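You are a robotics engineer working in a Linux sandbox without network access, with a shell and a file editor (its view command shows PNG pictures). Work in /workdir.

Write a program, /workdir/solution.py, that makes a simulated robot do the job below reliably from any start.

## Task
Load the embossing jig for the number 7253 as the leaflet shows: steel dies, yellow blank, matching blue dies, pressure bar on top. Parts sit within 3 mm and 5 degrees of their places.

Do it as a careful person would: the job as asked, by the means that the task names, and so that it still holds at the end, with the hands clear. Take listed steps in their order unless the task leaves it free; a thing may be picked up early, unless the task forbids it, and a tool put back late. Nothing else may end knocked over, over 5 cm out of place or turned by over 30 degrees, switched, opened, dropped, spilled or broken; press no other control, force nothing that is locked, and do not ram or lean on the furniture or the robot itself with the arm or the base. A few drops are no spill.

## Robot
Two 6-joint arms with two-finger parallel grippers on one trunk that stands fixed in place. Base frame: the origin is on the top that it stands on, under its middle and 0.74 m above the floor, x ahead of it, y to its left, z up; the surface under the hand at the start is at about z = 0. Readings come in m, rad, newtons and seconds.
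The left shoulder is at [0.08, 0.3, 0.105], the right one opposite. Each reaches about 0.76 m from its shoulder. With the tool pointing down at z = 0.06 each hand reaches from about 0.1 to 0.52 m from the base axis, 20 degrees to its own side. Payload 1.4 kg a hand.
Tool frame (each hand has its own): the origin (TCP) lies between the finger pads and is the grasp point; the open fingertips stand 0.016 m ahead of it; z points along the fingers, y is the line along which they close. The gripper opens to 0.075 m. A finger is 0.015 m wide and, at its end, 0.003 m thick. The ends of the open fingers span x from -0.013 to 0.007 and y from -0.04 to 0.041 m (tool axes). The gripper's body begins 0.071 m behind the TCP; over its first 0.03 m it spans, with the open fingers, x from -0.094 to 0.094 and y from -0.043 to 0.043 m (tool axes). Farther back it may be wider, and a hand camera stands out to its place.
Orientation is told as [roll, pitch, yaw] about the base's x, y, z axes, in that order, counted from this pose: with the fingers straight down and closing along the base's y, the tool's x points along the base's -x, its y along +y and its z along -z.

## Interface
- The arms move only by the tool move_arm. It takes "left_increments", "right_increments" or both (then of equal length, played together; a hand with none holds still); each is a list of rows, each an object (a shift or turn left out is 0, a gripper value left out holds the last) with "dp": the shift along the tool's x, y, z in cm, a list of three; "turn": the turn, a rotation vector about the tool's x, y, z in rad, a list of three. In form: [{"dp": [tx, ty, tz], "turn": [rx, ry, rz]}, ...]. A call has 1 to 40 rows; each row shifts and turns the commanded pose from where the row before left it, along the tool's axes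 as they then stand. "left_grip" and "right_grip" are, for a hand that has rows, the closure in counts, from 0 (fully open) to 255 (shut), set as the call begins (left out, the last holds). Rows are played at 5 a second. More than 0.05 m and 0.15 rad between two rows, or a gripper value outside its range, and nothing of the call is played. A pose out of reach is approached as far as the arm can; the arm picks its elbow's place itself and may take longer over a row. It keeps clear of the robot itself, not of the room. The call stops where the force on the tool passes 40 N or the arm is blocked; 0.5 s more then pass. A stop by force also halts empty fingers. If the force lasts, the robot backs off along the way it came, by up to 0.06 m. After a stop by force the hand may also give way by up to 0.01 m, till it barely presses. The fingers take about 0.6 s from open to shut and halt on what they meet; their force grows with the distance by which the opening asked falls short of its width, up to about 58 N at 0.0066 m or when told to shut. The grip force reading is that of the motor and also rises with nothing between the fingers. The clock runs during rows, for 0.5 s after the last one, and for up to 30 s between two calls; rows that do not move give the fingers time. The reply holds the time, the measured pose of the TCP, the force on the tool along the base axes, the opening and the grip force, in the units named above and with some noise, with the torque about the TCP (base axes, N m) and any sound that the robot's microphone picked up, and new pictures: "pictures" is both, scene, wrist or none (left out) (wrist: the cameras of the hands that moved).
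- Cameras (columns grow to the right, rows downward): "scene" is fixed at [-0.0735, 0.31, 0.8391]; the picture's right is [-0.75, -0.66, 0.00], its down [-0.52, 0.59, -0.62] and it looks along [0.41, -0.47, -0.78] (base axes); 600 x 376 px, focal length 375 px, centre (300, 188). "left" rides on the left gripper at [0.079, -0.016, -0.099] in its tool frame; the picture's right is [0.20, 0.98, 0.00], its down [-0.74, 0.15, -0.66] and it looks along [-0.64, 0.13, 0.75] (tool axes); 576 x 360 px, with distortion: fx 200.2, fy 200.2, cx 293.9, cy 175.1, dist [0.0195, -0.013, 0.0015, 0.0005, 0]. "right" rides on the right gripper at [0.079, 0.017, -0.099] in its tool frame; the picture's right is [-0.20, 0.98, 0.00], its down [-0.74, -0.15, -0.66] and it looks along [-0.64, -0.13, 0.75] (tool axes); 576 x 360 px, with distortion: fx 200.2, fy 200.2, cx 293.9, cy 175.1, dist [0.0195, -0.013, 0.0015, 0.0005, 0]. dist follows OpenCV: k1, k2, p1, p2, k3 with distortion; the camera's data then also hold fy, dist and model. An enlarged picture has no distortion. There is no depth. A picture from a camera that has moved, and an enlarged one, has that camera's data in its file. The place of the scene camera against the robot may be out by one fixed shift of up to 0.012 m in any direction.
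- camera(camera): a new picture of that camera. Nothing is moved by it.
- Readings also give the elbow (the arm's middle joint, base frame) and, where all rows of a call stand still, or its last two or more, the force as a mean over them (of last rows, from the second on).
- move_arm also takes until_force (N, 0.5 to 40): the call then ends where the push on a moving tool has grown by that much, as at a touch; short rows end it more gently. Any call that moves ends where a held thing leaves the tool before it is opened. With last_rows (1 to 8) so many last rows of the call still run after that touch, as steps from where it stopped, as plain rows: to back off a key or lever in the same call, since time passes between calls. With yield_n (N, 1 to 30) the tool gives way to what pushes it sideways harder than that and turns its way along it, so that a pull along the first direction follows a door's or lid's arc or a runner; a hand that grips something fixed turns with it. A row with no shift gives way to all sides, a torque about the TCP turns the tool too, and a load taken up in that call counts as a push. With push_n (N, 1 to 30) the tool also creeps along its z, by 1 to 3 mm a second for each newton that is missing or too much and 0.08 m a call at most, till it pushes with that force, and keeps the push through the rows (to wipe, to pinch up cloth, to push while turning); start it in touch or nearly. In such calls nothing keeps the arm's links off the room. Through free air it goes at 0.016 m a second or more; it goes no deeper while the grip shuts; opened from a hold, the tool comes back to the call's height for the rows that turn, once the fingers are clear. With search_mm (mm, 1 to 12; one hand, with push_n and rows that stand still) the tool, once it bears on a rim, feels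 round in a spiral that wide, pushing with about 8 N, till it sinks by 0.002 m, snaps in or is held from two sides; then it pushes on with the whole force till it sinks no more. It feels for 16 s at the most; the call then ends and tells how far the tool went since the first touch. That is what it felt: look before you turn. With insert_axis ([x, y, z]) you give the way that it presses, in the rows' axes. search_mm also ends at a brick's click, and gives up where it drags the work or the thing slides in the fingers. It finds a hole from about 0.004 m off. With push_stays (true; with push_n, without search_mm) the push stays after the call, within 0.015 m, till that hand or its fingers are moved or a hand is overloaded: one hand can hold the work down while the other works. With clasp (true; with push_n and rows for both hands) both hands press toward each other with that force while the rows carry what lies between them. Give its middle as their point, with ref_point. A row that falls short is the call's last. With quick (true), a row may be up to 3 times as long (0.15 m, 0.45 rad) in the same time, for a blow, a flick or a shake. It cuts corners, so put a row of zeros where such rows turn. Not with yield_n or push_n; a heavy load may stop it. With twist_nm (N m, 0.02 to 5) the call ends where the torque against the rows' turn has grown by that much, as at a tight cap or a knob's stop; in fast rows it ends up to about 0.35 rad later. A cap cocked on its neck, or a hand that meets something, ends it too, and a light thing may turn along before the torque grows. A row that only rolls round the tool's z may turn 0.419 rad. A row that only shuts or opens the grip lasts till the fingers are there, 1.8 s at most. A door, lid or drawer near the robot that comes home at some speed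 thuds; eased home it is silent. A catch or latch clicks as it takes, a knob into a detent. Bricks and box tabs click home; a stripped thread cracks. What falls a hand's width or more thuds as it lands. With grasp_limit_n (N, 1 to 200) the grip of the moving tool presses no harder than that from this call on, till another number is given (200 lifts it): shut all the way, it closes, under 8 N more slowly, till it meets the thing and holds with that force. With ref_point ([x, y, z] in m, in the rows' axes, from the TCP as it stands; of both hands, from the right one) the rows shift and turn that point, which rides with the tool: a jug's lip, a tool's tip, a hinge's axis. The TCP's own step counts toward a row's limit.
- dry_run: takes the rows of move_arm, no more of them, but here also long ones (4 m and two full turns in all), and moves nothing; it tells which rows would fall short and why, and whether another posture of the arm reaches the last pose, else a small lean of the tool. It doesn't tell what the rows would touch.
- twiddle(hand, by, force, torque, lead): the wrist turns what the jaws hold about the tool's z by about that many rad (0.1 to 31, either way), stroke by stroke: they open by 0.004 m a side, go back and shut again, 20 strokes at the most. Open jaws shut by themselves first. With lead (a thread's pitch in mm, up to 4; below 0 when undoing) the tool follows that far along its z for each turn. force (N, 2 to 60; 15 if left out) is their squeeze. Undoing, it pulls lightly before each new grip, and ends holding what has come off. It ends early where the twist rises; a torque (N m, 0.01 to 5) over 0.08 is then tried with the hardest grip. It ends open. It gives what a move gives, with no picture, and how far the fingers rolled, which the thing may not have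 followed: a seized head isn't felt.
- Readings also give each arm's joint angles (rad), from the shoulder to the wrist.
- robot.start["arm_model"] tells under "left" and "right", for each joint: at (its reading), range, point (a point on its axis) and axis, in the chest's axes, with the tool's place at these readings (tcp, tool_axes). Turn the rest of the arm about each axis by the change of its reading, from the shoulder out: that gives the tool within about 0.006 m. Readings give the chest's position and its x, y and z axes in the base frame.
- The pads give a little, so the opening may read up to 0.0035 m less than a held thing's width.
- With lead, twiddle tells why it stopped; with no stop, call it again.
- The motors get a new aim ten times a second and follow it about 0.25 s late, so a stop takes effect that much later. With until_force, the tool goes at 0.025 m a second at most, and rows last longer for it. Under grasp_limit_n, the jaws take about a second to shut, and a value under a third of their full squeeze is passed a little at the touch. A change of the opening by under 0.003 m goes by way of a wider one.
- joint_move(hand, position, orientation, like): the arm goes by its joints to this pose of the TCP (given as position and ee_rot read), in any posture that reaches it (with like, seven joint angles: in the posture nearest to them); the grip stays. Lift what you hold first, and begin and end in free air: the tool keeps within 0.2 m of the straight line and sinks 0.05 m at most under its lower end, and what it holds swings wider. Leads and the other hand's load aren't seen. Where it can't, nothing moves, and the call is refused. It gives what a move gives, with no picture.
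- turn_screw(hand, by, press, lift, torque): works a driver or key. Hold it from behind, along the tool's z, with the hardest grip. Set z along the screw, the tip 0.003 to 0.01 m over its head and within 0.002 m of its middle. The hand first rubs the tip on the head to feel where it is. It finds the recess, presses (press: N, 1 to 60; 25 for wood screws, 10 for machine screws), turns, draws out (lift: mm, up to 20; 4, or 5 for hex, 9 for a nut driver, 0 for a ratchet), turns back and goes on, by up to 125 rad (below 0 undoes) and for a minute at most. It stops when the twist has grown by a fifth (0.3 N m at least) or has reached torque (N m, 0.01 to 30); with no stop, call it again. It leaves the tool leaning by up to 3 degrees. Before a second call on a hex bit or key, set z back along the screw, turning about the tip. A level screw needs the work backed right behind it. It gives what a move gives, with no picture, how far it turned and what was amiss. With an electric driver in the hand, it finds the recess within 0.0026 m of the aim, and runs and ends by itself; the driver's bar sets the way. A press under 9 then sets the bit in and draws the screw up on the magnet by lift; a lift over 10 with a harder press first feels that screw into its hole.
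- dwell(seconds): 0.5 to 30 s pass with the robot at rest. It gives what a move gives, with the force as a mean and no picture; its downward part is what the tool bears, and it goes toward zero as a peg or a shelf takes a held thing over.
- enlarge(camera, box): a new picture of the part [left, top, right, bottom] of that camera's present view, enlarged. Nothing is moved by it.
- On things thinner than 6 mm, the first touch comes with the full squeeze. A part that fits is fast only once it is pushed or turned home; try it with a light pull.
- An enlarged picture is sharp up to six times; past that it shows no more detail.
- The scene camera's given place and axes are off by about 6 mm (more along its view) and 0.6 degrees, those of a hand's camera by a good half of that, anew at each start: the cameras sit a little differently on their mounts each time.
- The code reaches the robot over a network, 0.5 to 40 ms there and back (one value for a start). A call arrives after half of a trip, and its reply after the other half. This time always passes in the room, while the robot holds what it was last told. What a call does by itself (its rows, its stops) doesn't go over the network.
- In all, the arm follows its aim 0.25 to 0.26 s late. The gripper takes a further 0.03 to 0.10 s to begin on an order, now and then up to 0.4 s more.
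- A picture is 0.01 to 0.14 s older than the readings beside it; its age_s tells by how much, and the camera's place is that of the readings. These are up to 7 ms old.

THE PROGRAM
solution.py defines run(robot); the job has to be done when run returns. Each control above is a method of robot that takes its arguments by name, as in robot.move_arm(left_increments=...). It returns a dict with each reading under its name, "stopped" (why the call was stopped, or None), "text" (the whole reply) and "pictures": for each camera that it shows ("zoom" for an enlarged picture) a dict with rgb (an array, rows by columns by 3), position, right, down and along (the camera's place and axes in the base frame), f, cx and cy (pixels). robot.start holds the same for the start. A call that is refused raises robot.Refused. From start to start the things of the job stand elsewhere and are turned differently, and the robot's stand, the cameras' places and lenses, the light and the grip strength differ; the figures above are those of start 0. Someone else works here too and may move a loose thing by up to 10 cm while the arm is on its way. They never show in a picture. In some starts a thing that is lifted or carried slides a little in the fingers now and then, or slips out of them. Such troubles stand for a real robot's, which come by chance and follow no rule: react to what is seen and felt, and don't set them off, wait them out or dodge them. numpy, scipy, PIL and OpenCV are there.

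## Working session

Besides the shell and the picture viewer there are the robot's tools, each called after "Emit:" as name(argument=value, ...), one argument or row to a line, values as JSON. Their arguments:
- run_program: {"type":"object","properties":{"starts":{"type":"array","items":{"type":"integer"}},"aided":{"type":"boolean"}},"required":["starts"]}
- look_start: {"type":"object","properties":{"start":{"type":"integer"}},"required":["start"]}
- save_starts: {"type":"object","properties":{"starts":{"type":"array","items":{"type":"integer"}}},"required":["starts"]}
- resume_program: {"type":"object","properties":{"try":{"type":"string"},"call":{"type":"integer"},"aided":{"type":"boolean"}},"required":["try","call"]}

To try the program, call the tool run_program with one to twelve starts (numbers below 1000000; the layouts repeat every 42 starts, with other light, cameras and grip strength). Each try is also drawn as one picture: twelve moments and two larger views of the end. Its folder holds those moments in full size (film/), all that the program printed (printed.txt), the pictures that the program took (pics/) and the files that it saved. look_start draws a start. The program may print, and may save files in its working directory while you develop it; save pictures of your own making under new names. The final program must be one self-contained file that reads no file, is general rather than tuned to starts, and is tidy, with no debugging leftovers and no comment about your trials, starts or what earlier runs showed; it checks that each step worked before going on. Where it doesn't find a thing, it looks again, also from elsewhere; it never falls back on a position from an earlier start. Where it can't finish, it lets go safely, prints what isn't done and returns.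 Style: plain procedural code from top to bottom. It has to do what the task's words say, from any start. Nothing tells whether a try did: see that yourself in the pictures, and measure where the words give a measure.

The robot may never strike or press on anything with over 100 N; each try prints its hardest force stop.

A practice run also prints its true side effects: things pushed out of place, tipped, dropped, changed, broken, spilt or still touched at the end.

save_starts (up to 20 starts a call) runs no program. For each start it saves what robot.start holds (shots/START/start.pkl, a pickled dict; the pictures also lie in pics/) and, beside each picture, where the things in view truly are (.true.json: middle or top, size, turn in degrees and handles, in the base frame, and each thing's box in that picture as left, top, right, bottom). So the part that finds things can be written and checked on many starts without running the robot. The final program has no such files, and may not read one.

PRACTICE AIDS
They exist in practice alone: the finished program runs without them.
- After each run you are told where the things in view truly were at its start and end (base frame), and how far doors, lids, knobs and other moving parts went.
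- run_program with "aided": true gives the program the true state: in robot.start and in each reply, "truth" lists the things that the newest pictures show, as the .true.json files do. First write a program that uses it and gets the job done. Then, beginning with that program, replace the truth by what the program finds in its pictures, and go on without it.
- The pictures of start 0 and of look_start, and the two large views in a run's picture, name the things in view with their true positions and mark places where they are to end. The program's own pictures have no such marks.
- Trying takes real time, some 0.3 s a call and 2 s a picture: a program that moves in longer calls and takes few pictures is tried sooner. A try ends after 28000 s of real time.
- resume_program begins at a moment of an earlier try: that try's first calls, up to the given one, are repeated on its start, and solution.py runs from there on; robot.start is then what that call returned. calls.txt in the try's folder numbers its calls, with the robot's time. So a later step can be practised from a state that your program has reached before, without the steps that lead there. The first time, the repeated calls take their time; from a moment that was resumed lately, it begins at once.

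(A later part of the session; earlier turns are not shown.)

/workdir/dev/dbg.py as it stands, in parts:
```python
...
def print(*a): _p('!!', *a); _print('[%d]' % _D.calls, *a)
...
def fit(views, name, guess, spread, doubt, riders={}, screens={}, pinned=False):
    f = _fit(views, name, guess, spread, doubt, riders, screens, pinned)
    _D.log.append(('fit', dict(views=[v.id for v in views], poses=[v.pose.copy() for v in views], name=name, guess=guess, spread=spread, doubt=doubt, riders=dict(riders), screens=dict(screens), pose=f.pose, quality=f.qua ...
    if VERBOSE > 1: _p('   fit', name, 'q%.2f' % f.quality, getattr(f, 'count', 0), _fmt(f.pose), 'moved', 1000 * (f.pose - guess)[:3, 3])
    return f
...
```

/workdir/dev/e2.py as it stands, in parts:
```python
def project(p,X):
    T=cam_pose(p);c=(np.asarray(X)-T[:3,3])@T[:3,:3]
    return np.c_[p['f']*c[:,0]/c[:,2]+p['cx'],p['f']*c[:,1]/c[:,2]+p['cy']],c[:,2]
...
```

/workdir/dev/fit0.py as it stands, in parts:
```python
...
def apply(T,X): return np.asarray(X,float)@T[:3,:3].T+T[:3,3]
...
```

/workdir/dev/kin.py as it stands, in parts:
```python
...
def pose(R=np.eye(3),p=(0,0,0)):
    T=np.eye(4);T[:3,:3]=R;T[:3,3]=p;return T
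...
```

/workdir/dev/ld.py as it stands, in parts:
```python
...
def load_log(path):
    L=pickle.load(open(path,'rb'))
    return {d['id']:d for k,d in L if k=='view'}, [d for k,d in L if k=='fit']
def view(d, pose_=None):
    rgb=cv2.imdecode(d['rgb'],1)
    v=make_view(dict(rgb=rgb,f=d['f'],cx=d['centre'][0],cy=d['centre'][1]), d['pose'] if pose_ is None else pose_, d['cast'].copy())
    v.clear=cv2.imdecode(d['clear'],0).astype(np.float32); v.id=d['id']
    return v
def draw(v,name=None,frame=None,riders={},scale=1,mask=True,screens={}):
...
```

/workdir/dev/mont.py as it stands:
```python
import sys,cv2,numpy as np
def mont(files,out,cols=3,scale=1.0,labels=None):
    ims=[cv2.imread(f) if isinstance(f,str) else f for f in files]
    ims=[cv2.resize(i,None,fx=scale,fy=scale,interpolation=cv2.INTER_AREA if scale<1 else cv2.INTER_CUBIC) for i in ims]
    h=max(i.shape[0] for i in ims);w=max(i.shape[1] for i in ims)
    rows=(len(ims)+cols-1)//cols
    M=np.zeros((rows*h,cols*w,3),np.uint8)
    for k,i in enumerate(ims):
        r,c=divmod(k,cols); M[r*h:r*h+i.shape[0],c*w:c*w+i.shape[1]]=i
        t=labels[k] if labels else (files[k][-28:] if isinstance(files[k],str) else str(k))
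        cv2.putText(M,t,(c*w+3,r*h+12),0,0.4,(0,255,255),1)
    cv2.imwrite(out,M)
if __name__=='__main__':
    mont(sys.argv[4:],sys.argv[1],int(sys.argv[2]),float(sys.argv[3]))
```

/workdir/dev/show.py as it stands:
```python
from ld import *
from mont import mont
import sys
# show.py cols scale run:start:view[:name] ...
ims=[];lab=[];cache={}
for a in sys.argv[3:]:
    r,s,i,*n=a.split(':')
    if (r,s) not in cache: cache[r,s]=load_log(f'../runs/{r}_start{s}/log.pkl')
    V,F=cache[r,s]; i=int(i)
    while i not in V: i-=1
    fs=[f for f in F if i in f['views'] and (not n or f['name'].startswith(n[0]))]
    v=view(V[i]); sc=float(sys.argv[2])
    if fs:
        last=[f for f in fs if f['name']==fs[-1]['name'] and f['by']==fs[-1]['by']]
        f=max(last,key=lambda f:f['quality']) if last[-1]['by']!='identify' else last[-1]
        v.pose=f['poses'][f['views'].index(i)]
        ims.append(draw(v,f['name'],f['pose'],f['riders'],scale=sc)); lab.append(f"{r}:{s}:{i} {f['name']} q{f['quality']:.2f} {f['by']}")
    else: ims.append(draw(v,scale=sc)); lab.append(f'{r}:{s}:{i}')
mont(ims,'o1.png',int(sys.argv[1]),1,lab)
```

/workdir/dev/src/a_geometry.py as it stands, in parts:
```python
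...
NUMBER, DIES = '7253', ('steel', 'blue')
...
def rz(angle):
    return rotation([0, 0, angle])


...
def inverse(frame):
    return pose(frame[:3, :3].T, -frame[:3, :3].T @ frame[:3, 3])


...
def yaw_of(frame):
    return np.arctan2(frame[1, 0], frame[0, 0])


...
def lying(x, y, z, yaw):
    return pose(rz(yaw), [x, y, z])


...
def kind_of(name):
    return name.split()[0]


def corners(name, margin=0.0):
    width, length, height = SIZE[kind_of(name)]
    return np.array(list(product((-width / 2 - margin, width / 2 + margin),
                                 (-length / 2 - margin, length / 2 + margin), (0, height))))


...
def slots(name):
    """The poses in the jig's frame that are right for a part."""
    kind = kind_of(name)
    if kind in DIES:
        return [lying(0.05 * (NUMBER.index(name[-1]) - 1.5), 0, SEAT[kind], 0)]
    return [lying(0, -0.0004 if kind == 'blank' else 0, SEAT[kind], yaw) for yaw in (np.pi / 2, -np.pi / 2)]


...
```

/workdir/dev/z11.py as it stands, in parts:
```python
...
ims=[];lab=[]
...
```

```bash
cd /workdir/dev; awk '/LOAD steel 2/,/LOAD blank/' ../runs/028_start25/dbg.txt | grep -v sight | cut -c1-200
```

```text
[122  264] === LOAD steel 2 call 122
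[123  266] GRASP steel 2 left cost 2.0 span 68 z-axis [   0.    0. -100.] at [427.1  89.8  -0. ] r[-0. -0.] y-165.8
[141  284]  held [-2.3  0.2 20.2] n [   0.    0. -100.] True w67.2
[144  291]  held [-2.7  0.4 20.6] n [   1.    0. -100.] True w67.2
[153  301]  aside
[154  302] GRASP steel 2 left cost 0.4 span 32 z-axis [  0.   17.4 -98.5] at [440.3  89.7   0. ] r[ 0. -0.] y179.9
[172  322]  held [ 0.2  0.1 16.9] n [-17.  -0. -99.] True w31.6
[175  329]  both z [57.8 57.2] rel [-2.2  1.1 41.5] r[0.7 0. ] y-0.2 q 0.90 0.80 Fz -2 in [-1.3  0.5 18.7] TRUE[344 -3 z64 y-90 t0]
[179  333]  both z [54.  53.9] rel [ 1.1  0.2 38. ] r[ 0.1 -0.1] y0.0 q 0.91 0.77 Fz -2 in [-1.3  0.5 18.8] TRUE[343 -7 z60 y-90 t1]
[186  341]  both z [44.  43.8] rel [ 0.7 -1.8 27.9] r[ 0.2 -0.6] y0.1 q 0.89 0.84 Fz 1 in [-1.1  0.5 18.6] TRUE[342 -6 z50 y-90 t1]
[190  347]  both z [58.  57.5] rel [ 1.5 -0.5 41.7] r[ 0.5 -0.7] y-0.0 q 0.92 0.77 Fz -3 in [-1.4  0.5 18.8] TRUE[343 -7 z64 y-90 t1]
[198  356]  both z [43.8 43.8] rel [ 0.5  0.  27.8] r[ 0.1 -0. ] y-0.2 q 0.89 0.83 Fz 2 in [-1.3  0.5 18.8] TRUE[343 -6 z50 y-90 t1]
[204  363]  both z [54.  53.9] rel [-0.4 -1.  38. ] r[ 0.1 -0. ] y0.1 q 0.90 0.77 Fz -1 in [-1.3  0.5 18.7] TRUE[342 -5 z60 y-90 t1]
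[211  370]  both z [43.8 43.5] rel [ 0.1 -0.4 27.7] r[ 0.3 -0.3] y0.1 q 0.89 0.82 Fz 5 in [-1.3  0.5 18.8] TRUE[343 -5 z50 y-90 t1]
[217  378]  both z [49.9 50.2] rel [-0.6 -1.1 34.1] r[-0.3  0.3] y-0.3 q 0.90 0.77 Fz -1 in [-1.3  0.5 18.7] TRUE[342 -5 z56 y-90 t1]
[222  384]  both z [43.7 43.5] rel [ 0.9  0.9 27.6] r[ 0.3 -0.2] y0.0 q 0.89 0.84 Fz 3 in [-1.3  0.6 18.8] TRUE[344 -6 z50 y-90 t1]
[228  389]  both z [53.9 54. ] rel [-1.2 -1.  37.9] r[-0.1  0.3] y-0.0 q 0.91 0.77 Fz -1 in [-1.4  0.5 18.8] TRUE[342 -4 z60 y-90 t1]
[235  397]  both z [43.7 43.7] rel [-0.1 -0.1 27.7] r[ 0.1 -0. ] y-0.1 q 0.90 0.82 Fz 4 in [-1.4  0.6 18.9] TRUE[343 -5 z50 y-90 t1]
[240  403]  both z [51.2 51.5] rel [-1.6 -2.2 35.4] r[-0.4  0.3] y0.1 q 0.90 0.75 Fz -3 in [-1.3  0.5 18.7] TRUE[341 -4 z57 y-90 t1]
[246  410]  both z [43.8 43.6] rel [-0.7 -0.5 27.7] r[ 0.2 -0.4] y-0.2 q 0.89 0.82 Fz 2 in [-1.3  0.6 18.8] TRUE[343 -5 z50 y-90 t1]
[251  416]  both z [54.5 54.4] rel [-0.3  0.4 38.5] r[ 0.1 -0.1] y0.1 q 0.90 0.77 Fz -2 in [-1.5  0.6 18.9] TRUE[343 -5 z61 y-90 t1]
[258  423]  both z [43.8 43.4] rel [ 0.4  0.4 27.6] r[ 0.4 -0.3] y0.2 q 0.88 0.83 Fz 3 in [-1.3  0.6 18.7] TRUE[344 -6 z50 y-90 t1]
[262  428]  both z [51.5 51.8] rel [-1.6 -3.6 35.7] r[-0.3  0.3] y0.1 q 0.90 0.77 Fz -1 in [-1.3  0.6 18.8] TRUE[340 -4 z58 y-90 t1]
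[268  433]  both z [43.9 43.7] rel [ 2.  -2.1 27.8] r[ 0.2 -0.4] y-0.1 q 0.89 0.84 Fz 4 in [-1.2  0.6 18.7] TRUE[341 -7 z50 y-90 t1]
[273  439]  both z [52.5 52.3] rel [ 1.6  0.1 36.4] r[ 0.2 -0.1] y-0.5 q 0.91 0.78 Fz -2 in [-1.5  0.6 18.9] TRUE[343 -7 z59 y-91 t1]
[279  445]  both z [37.8 38.2] rel [-0.2  2.1 22. ] r[-0.4  0.3] y0.1 q 0.89 0.84 Fz -1 in [-1.2  0.6 18.7] TRUE[345 -5 z44 y-90 t1]
[284  450]  both z [16.4 17. ] rel [-0.1 -0.3  0.7] r[-0.7 -0.2] y0.1 q 0.85 0.88 Fz -1 in [ 0.3  0.2 17. ] TRUE[345 -5 z21 y-90 t1]
[289  458] SEATED steel 2 [-0.1 -0.7  0.5] r[-0.2  0.4] y-0.0 q0.90 jig [347.2 -29.9   6. ] r[-0.2  0.2] y-89.8 TRUE[345 -30 z0 y-90 t0]
[289  458] === LOAD steel 5 call 289
[290  459] GRASP steel 5 left cost 0.4 span 32 z-axis [  0.   17.4 -98.5] at [191.9 286.8   0. ] r[ 0. -0.] y10.6
[307  475]  held [-0.4  0.3 18.9] n [-16.  -0. -99.] True w31.5
[310  483]  both z [62.2 61.2] rel [ 0.8 -2.  45.7] r[1.  0.1] y1.0 q 0.90 0.80 Fz -1 in [-1.5  0.6 20.3] TRUE[341 -56 z68 y-89 t1]
[314  487]  both z [50.5 51. ] rel [ 2.6 -4.5 34.7] r[-0.6  0.6] y-0.8 q 0.89 0.76 Fz -1 in [-0.9  0.5 19.5] TRUE[340 -58 z56 y-91 t1]
[318  493]  both z [44.4 45. ] rel [ 0.9 -2.8 28.7] r[-0.7 -0.3] y-0.2 q 0.90 0.78 Fz 2 in [-0.2  0.4 19. ] TRUE[342 -56 z50 y-90 t0]
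[324  501]  both z [51.  50.8] rel [-1.9  0.1 34.9] r[0.2 0.5] y0.3 q 0.90 0.75 Fz -3 in [-0.3  0.3 18.7] TRUE[345 -53 z56 y-90 t1]
[329  509]  both z [35.9 35.5] rel [ 0.3  0.3 19.7] r[0.4 0.1] y0.0 q 0.90 0.90 Fz -2 in [-0.2  0.3 18.8] TRUE[345 -55 z41 y-90 t0]
[334  517]  both z [16.3 16.9] rel [ 0.4 -0.4  0.6] r[-0.7 -0.1] y0.2 q 0.89 0.85 Fz 2 in [ 0.6  0.1 18.1] TRUE[345 -55 z21 y-90 t0]
[339  524] SEATED steel 5 [ 0.2 -0.4  0.6] r[-0.2  0.5] y0.5 q0.90 jig [347.3 -29.7   5.5] r[-0.2  0.4] y-89.8 TRUE[345 -30 z0 y-90 t0]
[339  524] === LOAD steel 3 call 339
[340  525] GRASP steel 3 left cost 1.5 span 32 z-axis [  0.   34.2 -94. ] at [178.7  59.4   0. ] r[ 0. -0.] y175.7
[356  546]  held [ 1.7  0.3 19.4] n [-34.   0. -94.] True w31.3
[359  554]  both z [60.1 60.2] rel [ 1.7 -4.2 44.2] r[-0.  -0.4] y-0.6 q 0.89 0.70 Fz -3 in [ 1.6  0.2 19.1] TRUE[340 -107 z65 y-91 t1]
[363  560]  both z [48.  48.4] rel [-1.3 -0.1 32.2] r[-0.4  0.7] y0.5 q 0.88 0.69 Fz -2 in [ 0.9  0.4 20. ] TRUE[344 -104 z54 y-90 t1]
[367  566]  both z [44.8 43.6] rel [-1.7  0.3 28.2] r[ 1.3 -0. ] y0.2 q 0.87 0.89 Fz 3 in [ 0.8  0.4 20.2] TRUE[344 -103 z50 y-90 t1]
[371  572]  both z [50.5 50.7] rel [-1.7 -1.5 34.6] r[-0.3  0.8] y-0.4 q 0.89 0.72 Fz -4 in [ 0.6  0.5 20.2] TRUE[342 -104 z56 y-90 t1]
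[375  580]  both z [44.7 43.6] rel [-2.9 -1.9 28.2] r[1.2 0.1] y-0.1 q 0.88 0.84 Fz 3 in [ 0.7  0.4 20.2] TRUE[342 -102 z50 y-90 t0]
[379  586]  both z [47.2 48. ] rel [-3.3 -3.7 31.6] r[-0.9  1.2] y-0.1 q 0.87 0.71 Fz -3 in [ 0.4  0.5 20.2] TRUE[340 -102 z53 y-90 t2]
[383  593]  both z [44.3 43.4] rel [-2.4 -3.  27.8] r[1.  0.2] y0.1 q 0.88 0.89 Fz 4 in [ 0.4  0.4 20.4] TRUE[340 -103 z50 y-90 t0]
[387  599]  both z [50.9 51.7] rel [-2.8 -1.  35.3] r[-0.8  1. ] y0.1 q 0.89 0.76 Fz -3 in [ 0.6  0.4 19.9] TRUE[343 -103 z56 y-90 t1]
[391  605]  both z [44.5 44.1] rel [-2.8 -1.5 28.3] r[0.4 0.2] y0.2 q 0.88 0.86 Fz 4 in [ 0.8  0.3 19.9] TRUE[343 -102 z50 y-90 t0]
[395  611]  both z [52.5 52.8] rel [-0.7 -0.8 36.6] r[-0.4  0.2] y0.0 q 0.90 0.75 Fz -2 in [ 0.5  0.4 20. ] TRUE[343 -105 z58 y-90 t1]
[399  617]  both z [45.  43.8] rel [-2.6 -2.2 28.4] r[1.2 0.3] y0.2 q 0.88 0.84 Fz 4 in [ 0.5  0.3 20. ] TRUE[342 -103 z50 y-90 t1]
[403  624]  both z [53.2 53.4] rel [-3.5 -1.5 37.3] r[-0.2  0.7] y0.1 q 0.89 0.77 Fz -2 in [ 0.4  0.4 19.8] TRUE[343 -102 z59 y-90 t1]
[407  630]  both z [44.7 44. ] rel [-5.3 -3.5 28.4] r[0.8 0.7] y0.0 q 0.88 0.85 Fz 2 in [ 0.5  0.2 19.8] TRUE[341 -100 z50 y-90 t0]
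[410  635]  both z [48.4 48.8] rel [-10.5  -6.9  32.6] r[-0.5  1.8] y-0.1 q 0.89 0.73 Fz -1 in [ 0.6  0.3 19.4] TRUE[337 -95 z53 y-90 t2]
[414  641]  both z [44.5 44.2] rel [-1.8 -2.6 28.3] r[0.4 0.1] y0.0 q 0.88 0.88 Fz 1 in [ 0.4  0.3 19.9] TRUE[342 -103 z50 y-90 t0]
[417  646]  both z [52.1 53. ] rel [-11.9  -9.8  36.5] r[-0.9  1.4] y-0.1 q 0.90 0.76 Fz -0 in [ 0.5  0.3 19.5] TRUE[335 -93 z57 y-90 t1]
[422  653]  both z [44.9 43.9] rel [-2.4 -3.1 28.4] r[ 1.  -0.3] y0.3 q 0.89 0.87 Fz 1 in [ 0.4  0.3 19.9] TRUE[341 -103 z50 y-90 t1]
[427  661]  both z [44.2 44.4] rel [-4.5 -2.6 28.3] r[-0.3  1.1] y-0.1 q 0.90 0.72 Fz 2 in [-0.5  0.5 20.5] TRUE[341 -101 z50 y-90 t1]
[430  668]  both z [43.5 43.4] rel [-4.7 -1.6 27.4] r[0.1 0.7] y-0.1 q 0.90 0.83 Fz 3 in [-1.2  0.6 21.5] TRUE[341 -101 z50 y-90 t1]
[431  670] !! The steel 3 does not find its way over the pins.
[433  674]  held [-0.2  0.4 20.1] n [-22.   0. -98.] True w31.3
[436  684]  held [-0.1  0.4 20.3] n [-22.  -0. -98.] True w31.3
[445  696]  aside
[448  704] GRASP steel 3 right cost 0.0 span 32 z-axis [   0.    0. -100.] at [229.2 -30.6   0. ] r[0. 0.] y-120.4
[465  727]  held [-1.9 -0.3 20.4] n [  -0.   -0. -100.] True w31.5
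[468  733]  both z [63.9 63.4] rel [-3.   4.  47.6] r[ 0.6 -0.6] y-0.2 q 0.91 0.81 Fz -1 in [-1.8 -0.3 20.1] TRUE[349 -102 z68 y-90 t1]
[473  739]  both z [52.6 52.4] rel [-0.1 -0.5 36.5] r[ 0.2 -0.1] y-0.0 q 0.91 0.80 Fz -2 in [-1.8 -0.3 20.2] TRUE[344 -105 z58 y-90 t0]
[479  746]  both z [37.5 37.4] rel [-0.4  0.6 21.4] r[0.1 0.1] y-0.2 q 0.90 0.90 Fz -1 in [-1.9 -0.3 20.3] TRUE[345 -105 z43 y-90 t0]
[484  756]  both z [15.7 15.6] rel [-0.2  0.8 -0.4] r[0.1 0.1] y0.1 q 0.94 0.85 Fz 1 in [-2.  -0.3 20.5] TRUE[345 -105 z21 y-90 t0]
[489  763] SEATED steel 3 [-0.2 -0.2  0.7] r[0.  0.2] y0.3 q0.95 jig [345.  -30.4   5. ] r[0.3 0.5] y-90.0 TRUE[345 -30 z0 y-90 t0]
[489  763] === LOAD blank call 489
```

```bash
cd /workdir/dev; grep -m12 "dry right" ../runs/028_start25/dbg.txt | cut -c1-260; cat z6.py
```

```text
[688 1076] dry right hand would fall short: row 19, 20 (row 19: the arm would meet the robot's body; short by 0.02 m and 0.0 rad; no clear posture reaches the last pose from here)
[689 1076] dry right hand would fall short: row 19, 20 (row 19: the arm would meet the robot's body; short by 0.018 m and 0.0 rad; no clear posture reaches the last pose from here)
[690 1076] dry right hand would fall short: row 19, 20 (row 19: the arm would meet the robot's body; short by 0.01 m and 0.0 rad; no clear posture reaches the last pose from here)
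[691 1077] dry right hand would fall short: row 19, 20 (row 19: the arm would meet the robot's body; short by 0.017 m and 0.0 rad; no clear posture reaches the last pose from here)
[692 1077] dry right hand would fall short: row 19, 20 (row 19: the arm would meet the robot's body; short by 0.006 m and 0.0 rad; no clear posture reaches the last pose from here)
[693 1077] dry right hand would fall short: row 18, 19 (row 18: the arm would meet the robot's body; short by 0.006 m and 0.0 rad; no clear posture reaches the last pose from here)
[694 1078] dry right hand would fall short: row 19 (row 19: the arm would meet the robot's body; short by 0.023 m and 0.0 rad; no clear posture reaches the last pose from here)
[695 1078] dry right hand would fall short: row 19 (row 19: the arm would meet the robot's body; short by 0.017 m and 0.0 rad; no clear posture reaches the last pose from here)
[696 1079] dry right hand would fall short: row 19, 20 (row 19: the arm would meet the robot's body; short by 0.017 m and 0.0 rad; no clear posture reaches the last pose from here)
[697 1079] dry right hand would fall short: row 19, 20 (row 19: the arm would meet the robot's body; short by 0.014 m and 0.0 rad; no clear posture reaches the last pose from here)
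[698 1079] dry right hand would fall short: row 19, 20 (row 19: the arm would meet the robot's body; short by 0.013 m and 0.0 rad; no clear posture reaches the last pose from here)
[699 1079] dry right hand would fall short: row 20 (row 20: the arm would meet the robot's body; short by 0.025 m and 0.0 rad; no clear posture reaches the last pose from here; it does with the tool turned by [-0.03
from ld import *
import time,sol,sys
for s in sys.argv[1:]:
    d,n=pickle.load(open(f'st_{s}.pkl','rb')); bot=SimpleNamespace(**d); bot.tried=[]
    bot.robot=SimpleNamespace(dry_run=lambda **k:{'text':''}); sol.park=lambda *a:None
    for h in HANDS:
        T=forward(h,drawn_in(1.1*SIDE[h])); bot.arms[h].parked=True
        bot.reading[h+'_position']=T[:3,3]; bot.reading[h+'_ee_rot']=Rotation.from_matrix(T[:3,:3]@DOWN).as_euler('xyz')
    out=[]
    for name in ORDER:
        if name not in bot.things: continue
        t=time.time(); r=choose_grasp(bot,name)
        if r:
            c=pick_cost(bot,r[0],name,bot.things[name],r[1],obstacles(bot,[name],0.004))
            out.append('%s:%s%.0f%s'%(name[0]+name[-1],r[0][0],c,'' if time.time()-t<2 else '(%.0fs)'%(time.time()-t)))
        else:
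            r=choose_slide(bot,name); out.append(f'{name} SLIDE {r and (r[0],100*r[1][:3,2],1000*r[2])} {time.time()-t:.1f}s')
        if name=='blank': stamp(bot.floor, apply(bot.things[name], np.c_[rectangle(0.024, 0.16), np.zeros(4)]), BATTEN)
        bot.loaded[name]=slots(name)[0]; del bot.things[name]
    print(s,*out)
```

```bash
cd /workdir/dev; python show.py 2 1.3 028:25:172:steel 028:25:178:steel 028:25:197:steel 028:25:283:steel
```

```text
(no output)
```

View /workdir/dev/o1.png

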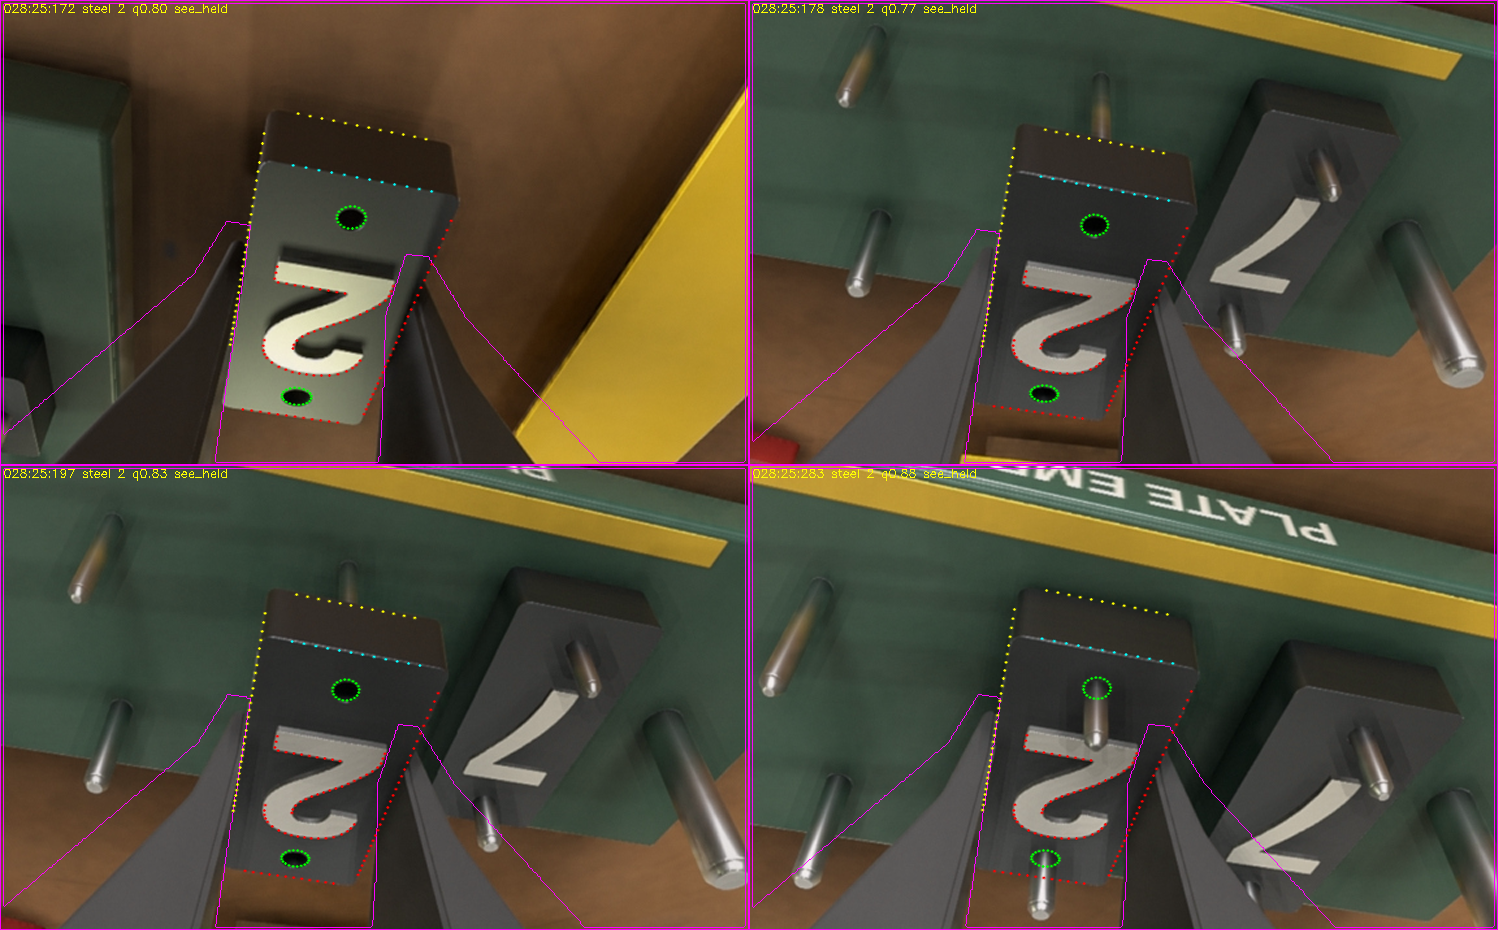

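```bash
cd /workdir/dev; cat > z13.py <<'EOF'
from ld import *
from mont import mont
V,F=load_log('../runs/028_start25/log.pkl'); ims=[]
for i in (172,178):
    f=[f for f in F if i in f['views'] and f['name'].startswith('steel')][-1]
    v=view(V[i],f['poses'][0]); im=draw(v,f['name'],f['pose'],scale=4,mask=False)
    p=project(v,apply(f['pose'],corners('steel')))*4; x0,y0=(p.min(0)-30).astype(int); x1,y1=(p.max(0)+30).astype(int)
    ims.append(im[y0:y1,x0:x1])
mont(ims,'o1.png',2,1,['172','178'])
t=V[178]['truth']; t=t.get('things') if isinstance(t,dict) else t
print([x for x in t if x['name'] in ('steel die','embossing jig')][:3])
EOF
python z13.py
```

```text
[{'name': 'embossing jig', 'centre': [0.345, -0.03, 0.036], 'size': [0.29, 0.1, 0.071], 'yaw': -90.0, 'tilt': 0, 'foot_top_z': [0.0, 0.071]}, {'name': 'steel die', 'centre': [0.345, 0.045, 0.029], 'size': [0.032, 0.068, 0.016], 'yaw': -90.0, 'tilt': 0, 'foot_top_z': [0.021, 0.037]}, {'name': 'steel die', 'centre': [0.343, -0.007, 0.068], 'size': [0.032, 0.068, 0.016], 'yaw': -90.0, 'tilt': 1, 'foot_top_z': [0.06, 0.077]}]
```

View /workdir/dev/o1.png

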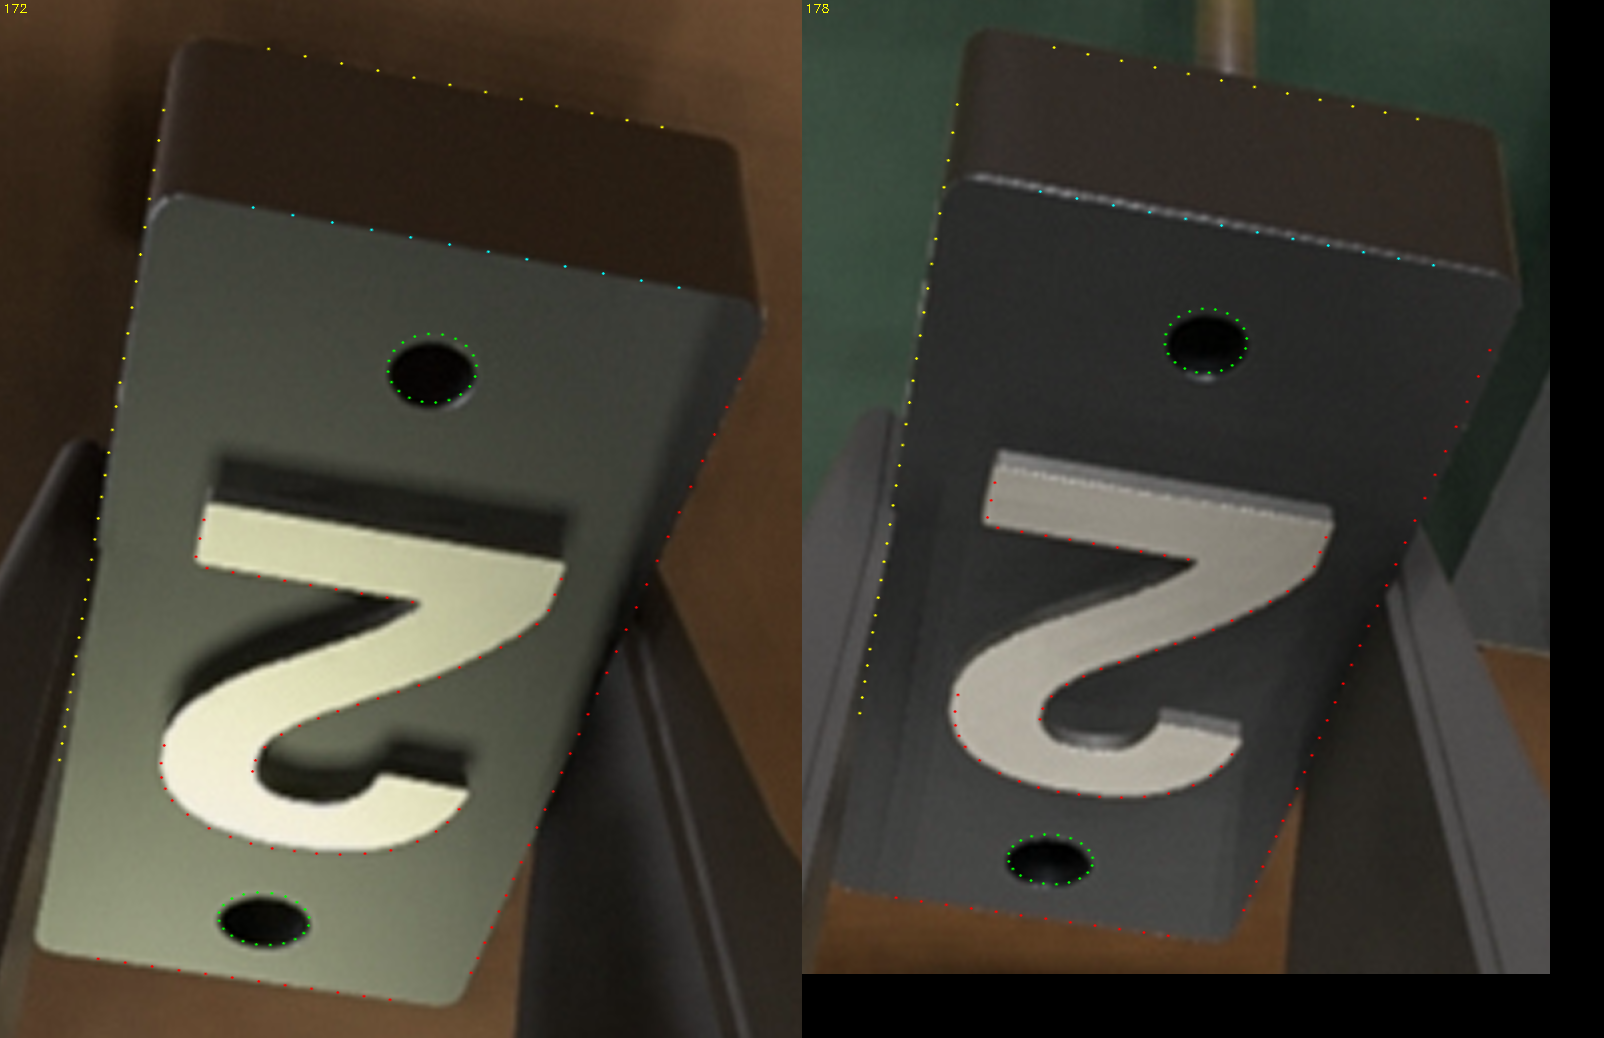

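```bash
cd /workdir/dev; cat z3.py; python z3.py ../runs/028_start25 357-420 2>&1 | cut -c1-200 | head -50
```

```text
from ld import *
import sys
L=pickle.load(open(f'../runs/{sys.argv[1]}/log.pkl','rb'))
rs=[tuple(map(int,a.split('-'))) for a in sys.argv[2:]]
for k,d in L:
    if k=='move' and any(a<=d['id']<=b for a,b in rs):
        print(d['id'],d['hand'][0],d['by'][:8],d['rows'],'q',np.degrees(d['q']),'cmd-q',np.degrees(d['cmd']-d['q']),'F',np.round(d['F']),'p',np.round(1000*forward(d['hand'],d['q'])[:3,3]),'w%.1f t%.0f'%(1000*d['w'],d['t']))
357 l travel 27 q [-55.9  49.2  41.7  77.6  12.8  54.8] cmd-q [ 0.4  0.5 -1.9  0.5  0.2  0.3] F [-1. -0. -3.] p [ 336. -105.   90.] w31.3 t396
360 l lower 2 q [-55.5  49.2  42.2  77.2  12.7  54.8] cmd-q [ 0.2  2.1 -4.1  1.6  0.7  0.6] F [-1. -0. -2.] p [ 339. -102.   87.] w31.3 t398
361 l lower 2 q [-55.5  50.4  41.9  77.4  13.1  55.4] cmd-q [ 0.2  1.2 -3.2  1.3  0.7  0.1] F [-0.  1. -2.] p [ 339. -102.   78.] w31.3 t399
364 l lower 2 q [-55.6  49.6  44.3  75.6  13.1  55.2] cmd-q [ 0.1  0.2 -1.7  0.6  0.2 -0.4] F [ 1. -3.  1.] p [ 339. -102.   74.] w31.3 t400
365 l pass_top 6 q [-55.6  48.3  46.8  73.6  13.1  54.9] cmd-q [ 0.1  0.6 -0.7 -0.5 -0.  -0.2] F [ 1. -3.  3.] p [ 339. -102.   74.] w31.3 t402
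368 l lift 5 q [-55.5  49.4  41.8  78.2  13.   54.9] cmd-q [ 0.   1.3 -3.7  1.3  0.3 -0.3] F [-4.  5. -5.] p [ 338. -100.   87.] w31.3 t403
369 l lower 2 q [-55.4  50.6  41.   78.3  12.3  54.3] cmd-q [ 0.3  1.8 -4.8  2.1 -0.  -0. ] F [-2.  3. -4.] p [ 338. -102.   81.] w31.3 t404
372 l lower 2 q [-55.4  50.2  43.   77.   12.4  54.5] cmd-q [ 0.4  0.4 -2.   0.9 -0.2  0.3] F [ 1. -3.  0.] p [ 337. -101.   75.] w31.3 t406
373 l pass_top 7 q [-55.3  48.5  46.3  74.5  12.1  54.6] cmd-q [ 0.3  1.  -1.2 -0.3 -0.1  0.3] F [ 1. -2.  3.] p [ 337. -101.   74.] w31.3 t407
376 l lift 5 q [-55.3  49.8  41.2  79.1  12.1  54.6] cmd-q [ 0.3  1.4 -3.9  1.7 -0.   0.3] F [-3.  3. -4.] p [335. -98.  86.] w31.3 t409
377 l lower 2 q [-55.1  51.8  39.4  80.   11.1  54.7] cmd-q [ 0.3  1.3 -3.9  1.5 -0.   0.2] F [-2.  3. -3.] p [ 336. -100.   78.] w31.3 t410
380 l lower 2 q [-55.1  50.8  42.   77.8  11.2  54.7] cmd-q [ 0.3  0.2 -1.9  0.7  0.   0.3] F [ 1. -3.  1.] p [ 336. -101.   75.] w31.3 t411
381 l pass_top 6 q [-55.1  49.7  44.1  76.2  11.2  54.7] cmd-q [ 0.4  0.4 -0.4 -1.  -0.1  0.4] F [ 0. -0.  4.] p [ 336. -101.   74.] w31.3 t413
384 l lift 5 q [-55.   51.   38.5  80.8  11.1  54.7] cmd-q [ 0.2  1.6 -4.1  1.9  0.1  0.3] F [-3.  3. -3.] p [ 336. -100.   88.] w31.3 t415
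385 l lower 2 q [-54.6  54.4  33.7  83.4  10.5  54.4] cmd-q [ 0.3  1.2 -3.2  1.3 -0.3 -0.3] F [-2.  3. -3.] p [ 339. -101.   82.] w31.3 t416
388 l lower 2 q [-54.6  52.5  38.8  79.8  10.4  54.4] cmd-q [ 0.2  0.6 -3.3  1.4  0.2 -0.2] F [-2.  2. -3.] p [ 339. -101.   75.] w31.3 t417
389 l pass_top 7 q [-54.6  51.   41.7  77.8  10.5  54.5] cmd-q [ 0.1  0.9 -0.9 -0.4  0.4 -0.2] F [ 1. -3.  4.] p [ 338. -101.   74.] w31.3 t419
392 l lift 5 q [-54.7  53.6  33.9  84.   10.4  54.3] cmd-q [ 0.1  0.8 -2.6  1.1  0.3 -0. ] F [ 0. -1. -2.] p [337. -99.  87.] w31.3 t421
393 l lower 2 q [-54.5  53.8  34.4  82.6  10.   54.4] cmd-q [ 0.3  1.4 -3.8  1.4 -0.1 -0.3] F [ 1. -1. -2.] p [ 339. -103.   84.] w31.3 t422
396 l lower 2 q [-54.6  53.2  37.4  80.9  10.1  54.4] cmd-q [ 0.2  0.3 -3.   1.4  0.2 -0.2] F [ 4. -3. -0.] p [ 337. -101.   75.] w31.3 t423
397 l pass_top 7 q [-54.6  51.6  40.6  78.6  10.1  54.4] cmd-q [ 0.2  0.3 -0.3 -0.7  0.3 -0.1] F [ 1. -2.  4.] p [ 338. -101.   75.] w31.3 t425
400 l lift 5 q [-54.5  53.9  33.3  84.5  10.1  54.4] cmd-q [ 0.2  1.  -3.2  1.4  0.3 -0.2] F [-2.  2. -3.] p [336. -99.  87.] w31.3 t427
401 l lower 2 q [-54.2  54.6  32.8  84.3   9.5  54.3] cmd-q [ 0.4  2.3 -5.5  2.4 -0.6 -0.7] F [-0.  0. -2.] p [ 338. -100.   84.] w31.3 t428
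404 l lower 2 q [-54.1  55.   34.1  83.7   9.   53.8] cmd-q [ 0.3  0.3 -2.   0.9 -0.3 -0.1] F [-1.  0. -0.] p [337. -98.  75.] w31.3 t429
405 l pass_top 7 q [-54.2  52.4  39.   80.4   9.   54. ] cmd-q [ 0.2  0.5 -0.2 -1.4  0.1  0.3] F [ 1. -2.  2.] p [336. -98.  75.] w31.3 t431
408 l lift 5 q [-54.2  53.   36.8  83.3   9.1  53.9] cmd-q [ 0.3 -0.5 -2.5  1.6 -0.1  0.1] F [ 4. -4. -1.] p [333. -94.  80.] w31.3 t433
411 l lower 3 q [-54.   55.4  32.1  84.3   8.3  53.9] cmd-q [ 0.3  0.9 -2.7  1.  -0.2  0.1] F [-2.  2. -3.] p [ 338. -102.   81.] w31.3 t434
412 l pass_top 9 q [-54.1  54.1  35.9  81.8   8.3  54.1] cmd-q [ 0.2  0.1 -0.5 -1.   0.   0. ] F [ 0. -1.  1.] p [ 337. -102.   75.] w31.3 t436
415 l lift 5 q [-54.   51.8  38.1  83.2   8.3  54.1] cmd-q [ 0.2 -0.8 -2.2  0.7 -0.1  0.1] F [ 1. -3. -0.] p [331. -92.  84.] w31.3 t438
418 l lower 3 q [-54.1  54.6  31.7  84.4   8.3  54.3] cmd-q [ 0.1  0.8 -2.3  0.8 -0.1  0. ] F [ 1. -0. -1.] p [ 338. -103.   89.] w31.3 t440
419 l lower 2 q [-54.   54.9  34.3  83.1   8.2  54.3] cmd-q [ 0.1  0.7 -2.6  0.8 -0.1 -0.1] F [ 1. -0. -1.] p [ 337. -101.   76.] w31.3 t441
420 l pass_top 6 q [-54.1  52.8  38.3  80.3   8.3  54.4] cmd-q [ 0.1  0.4 -1.3 -0.4  0.  -0.3] F [ 2. -3.  1.] p [ 337. -101.   76.] w31.3 t442
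```

```bash
cd /workdir/dev; cat > z14.py <<'EOF'
from ld import *
import glob
# every attempt on the pins with a die: measured and true offset, elbow angle
rows=[]
for r in sorted(glob.glob('../runs/028_*')+glob.glob('../runs/021_*')+glob.glob('../runs/020_*')):
    V,F=load_log(r+'/log.pkl'); jig=None; per={}
    for f in F:
        if f['name']=='jig' and f['by']=='see_work': 
            if jig is None or jig['views']!=f['views'] or f['quality']>jig['quality']: jig=f
        if f['by']=='see_held' and jig is not None and f['views'][0]==jig['views'][0] and kind_of(f['name']) in DIES:
            d=V[f['views'][0]]; t=d['truth']; t=t.get('things') if isinstance(t,dict) else t
            if not t or f['quality']<0.6: continue
            J=inverse(jig['poses'][0])@jig['pose']; T=inverse(J)@inverse(f['poses'][0])@f['pose']
            rel=(inverse(slots(f['name'])[0])@T)
            tj=[x for x in t if x['name']=='embossing jig']
            td=[x for x in t if x['name']==('steel die' if f['name'][0]=='s' else 'nylon die')]
            if not tj or not td: continue
            TJ=lying(*tj[0]['centre'][:2],0.005,np.radians(tj[0]['yaw']))
            if np.cos(yaw_of(TJ)-yaw_of(jig['pose']))<0: TJ=TJ@pose(rz(np.pi))
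            h=0.008 if f['name'][0]=='s' else 0.007
            c=apply(rel,[0,0,h]); cs=[apply(inverse(TJ@slots(f['name'])[0]),x['centre']) for x in td]; ct=min(cs,key=lambda p:np.linalg.norm(p-c))
            if np.linalg.norm(ct-c)>0.008 or not 0.040<T[2,3]<0.058: continue
            sg=np.sign((inverse(J))[1,3])  # side of the camera
            per.setdefault(f['name'],[]).append((*(1000*(c-ct)*[1,sg,1]),np.degrees(d['q'][2]),f['pinned'],d['camera']=='left',np.degrees(np.arccos(-d['tool'][2,2]))))
    s=r[8:]+': '
    for n,a in per.items():
        a=np.array(a); m=a.mean(0); rows.append((n[0]=='s',*m,int(a[:,4].sum())))
        s+='%s%s%s(%.1f %.1f %.1f e%d n%d) '%(n[0],n[-1],'L' if m[5]>.5 else 'R',*m[:4],a[:,4].sum())
    print(s)
R=np.array(rows)
for k in (1,0): print('steel' if k else 'blue', R[R[:,0]==k][:,1:4].mean(0), R[R[:,0]==k][:,1:4].std(0), np.bincount(R[R[:,0]==k][:,-1].astype(int)))
for lo,hi in ((0,50),(50,65),(65,90),(90,120),(120,180)):
    m=(R[:,4]>=lo)&(R[:,4]<hi); print(lo,hi,m.sum(),np.bincount(R[m][:,-1].astype(int)))
EOF
python z14.py
```

```text
Traceback (most recent call last):
  File "/workdir/dev/z14.py", line 24, in <module>
    per.setdefault(f['name'],[]).append((*(1000*(c-ct)*[1,sg,1]),np.degrees(d['q'][2]),f['pinned'],d['camera']=='left',np.degrees(np.arccos(-d['tool'][2,2]))))
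                                                                                       ~^^^^^^^^^^
KeyError: 'pinned'
```

```bash
cd /workdir/dev; sed -i "s/f\['pinned'\]/T[2,3]<0.0462/; s/not 0.040<T\[2,3\]<0.058/not 0.0415<T[2,3]<0.058/" z14.py; sed -i "s/riders=dict(riders), screens=dict(screens), pose=f.pose/riders=dict(riders), screens=dict(screens), pinned=pinned, pose=f.pose/" dbg.py; python z14.py
```

```text
020_start0: s7L(-0.4 -0.6 0.4 e67 n2) s2L(0.1 -0.5 -0.4 e60 n2) s5R(0.2 0.6 0.9 e119 n0) s3R(-0.2 0.7 -0.0 e129 n0) b7R(-0.7 -0.1 1.1 e97 n0) b2R(-0.0 0.9 0.7 e108 n0) b5R(0.1 -0.1 1.0 e119 n0) b3R(-0.4 0.1 1.0 e127 n0) 
020_start1: s7L(-0.7 -0.7 -0.9 e81 n1) s2L(-0.5 -0.3 -0.2 e73 n0) s5L(-0.4 -0.7 -0.8 e62 n2) s3R(-0.3 0.4 0.3 e94 n0) b7R(0.1 0.8 0.4 e66 n0) b2R(-0.2 0.5 0.1 e79 n0) b5R(-0.2 0.1 0.3 e94 n0) b3R(-0.1 0.0 0.1 e96 n0) Traceback (most recent call last):
  File "/workdir/dev/z14.py", line 6, in <module>
    V,F=load_log(r+'/log.pkl'); jig=None; per={}
        ~~~~~~~~^^^^^^^^^^^^^^
  File "/workdir/dev/ld.py", line 6, in load_log
    L=pickle.load(open(path,'rb'))
                  ~~~~^^^^^^^^^^^
FileNotFoundError: [Errno 2] No such file or directory: '../runs/020_start10/log.pkl'
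```

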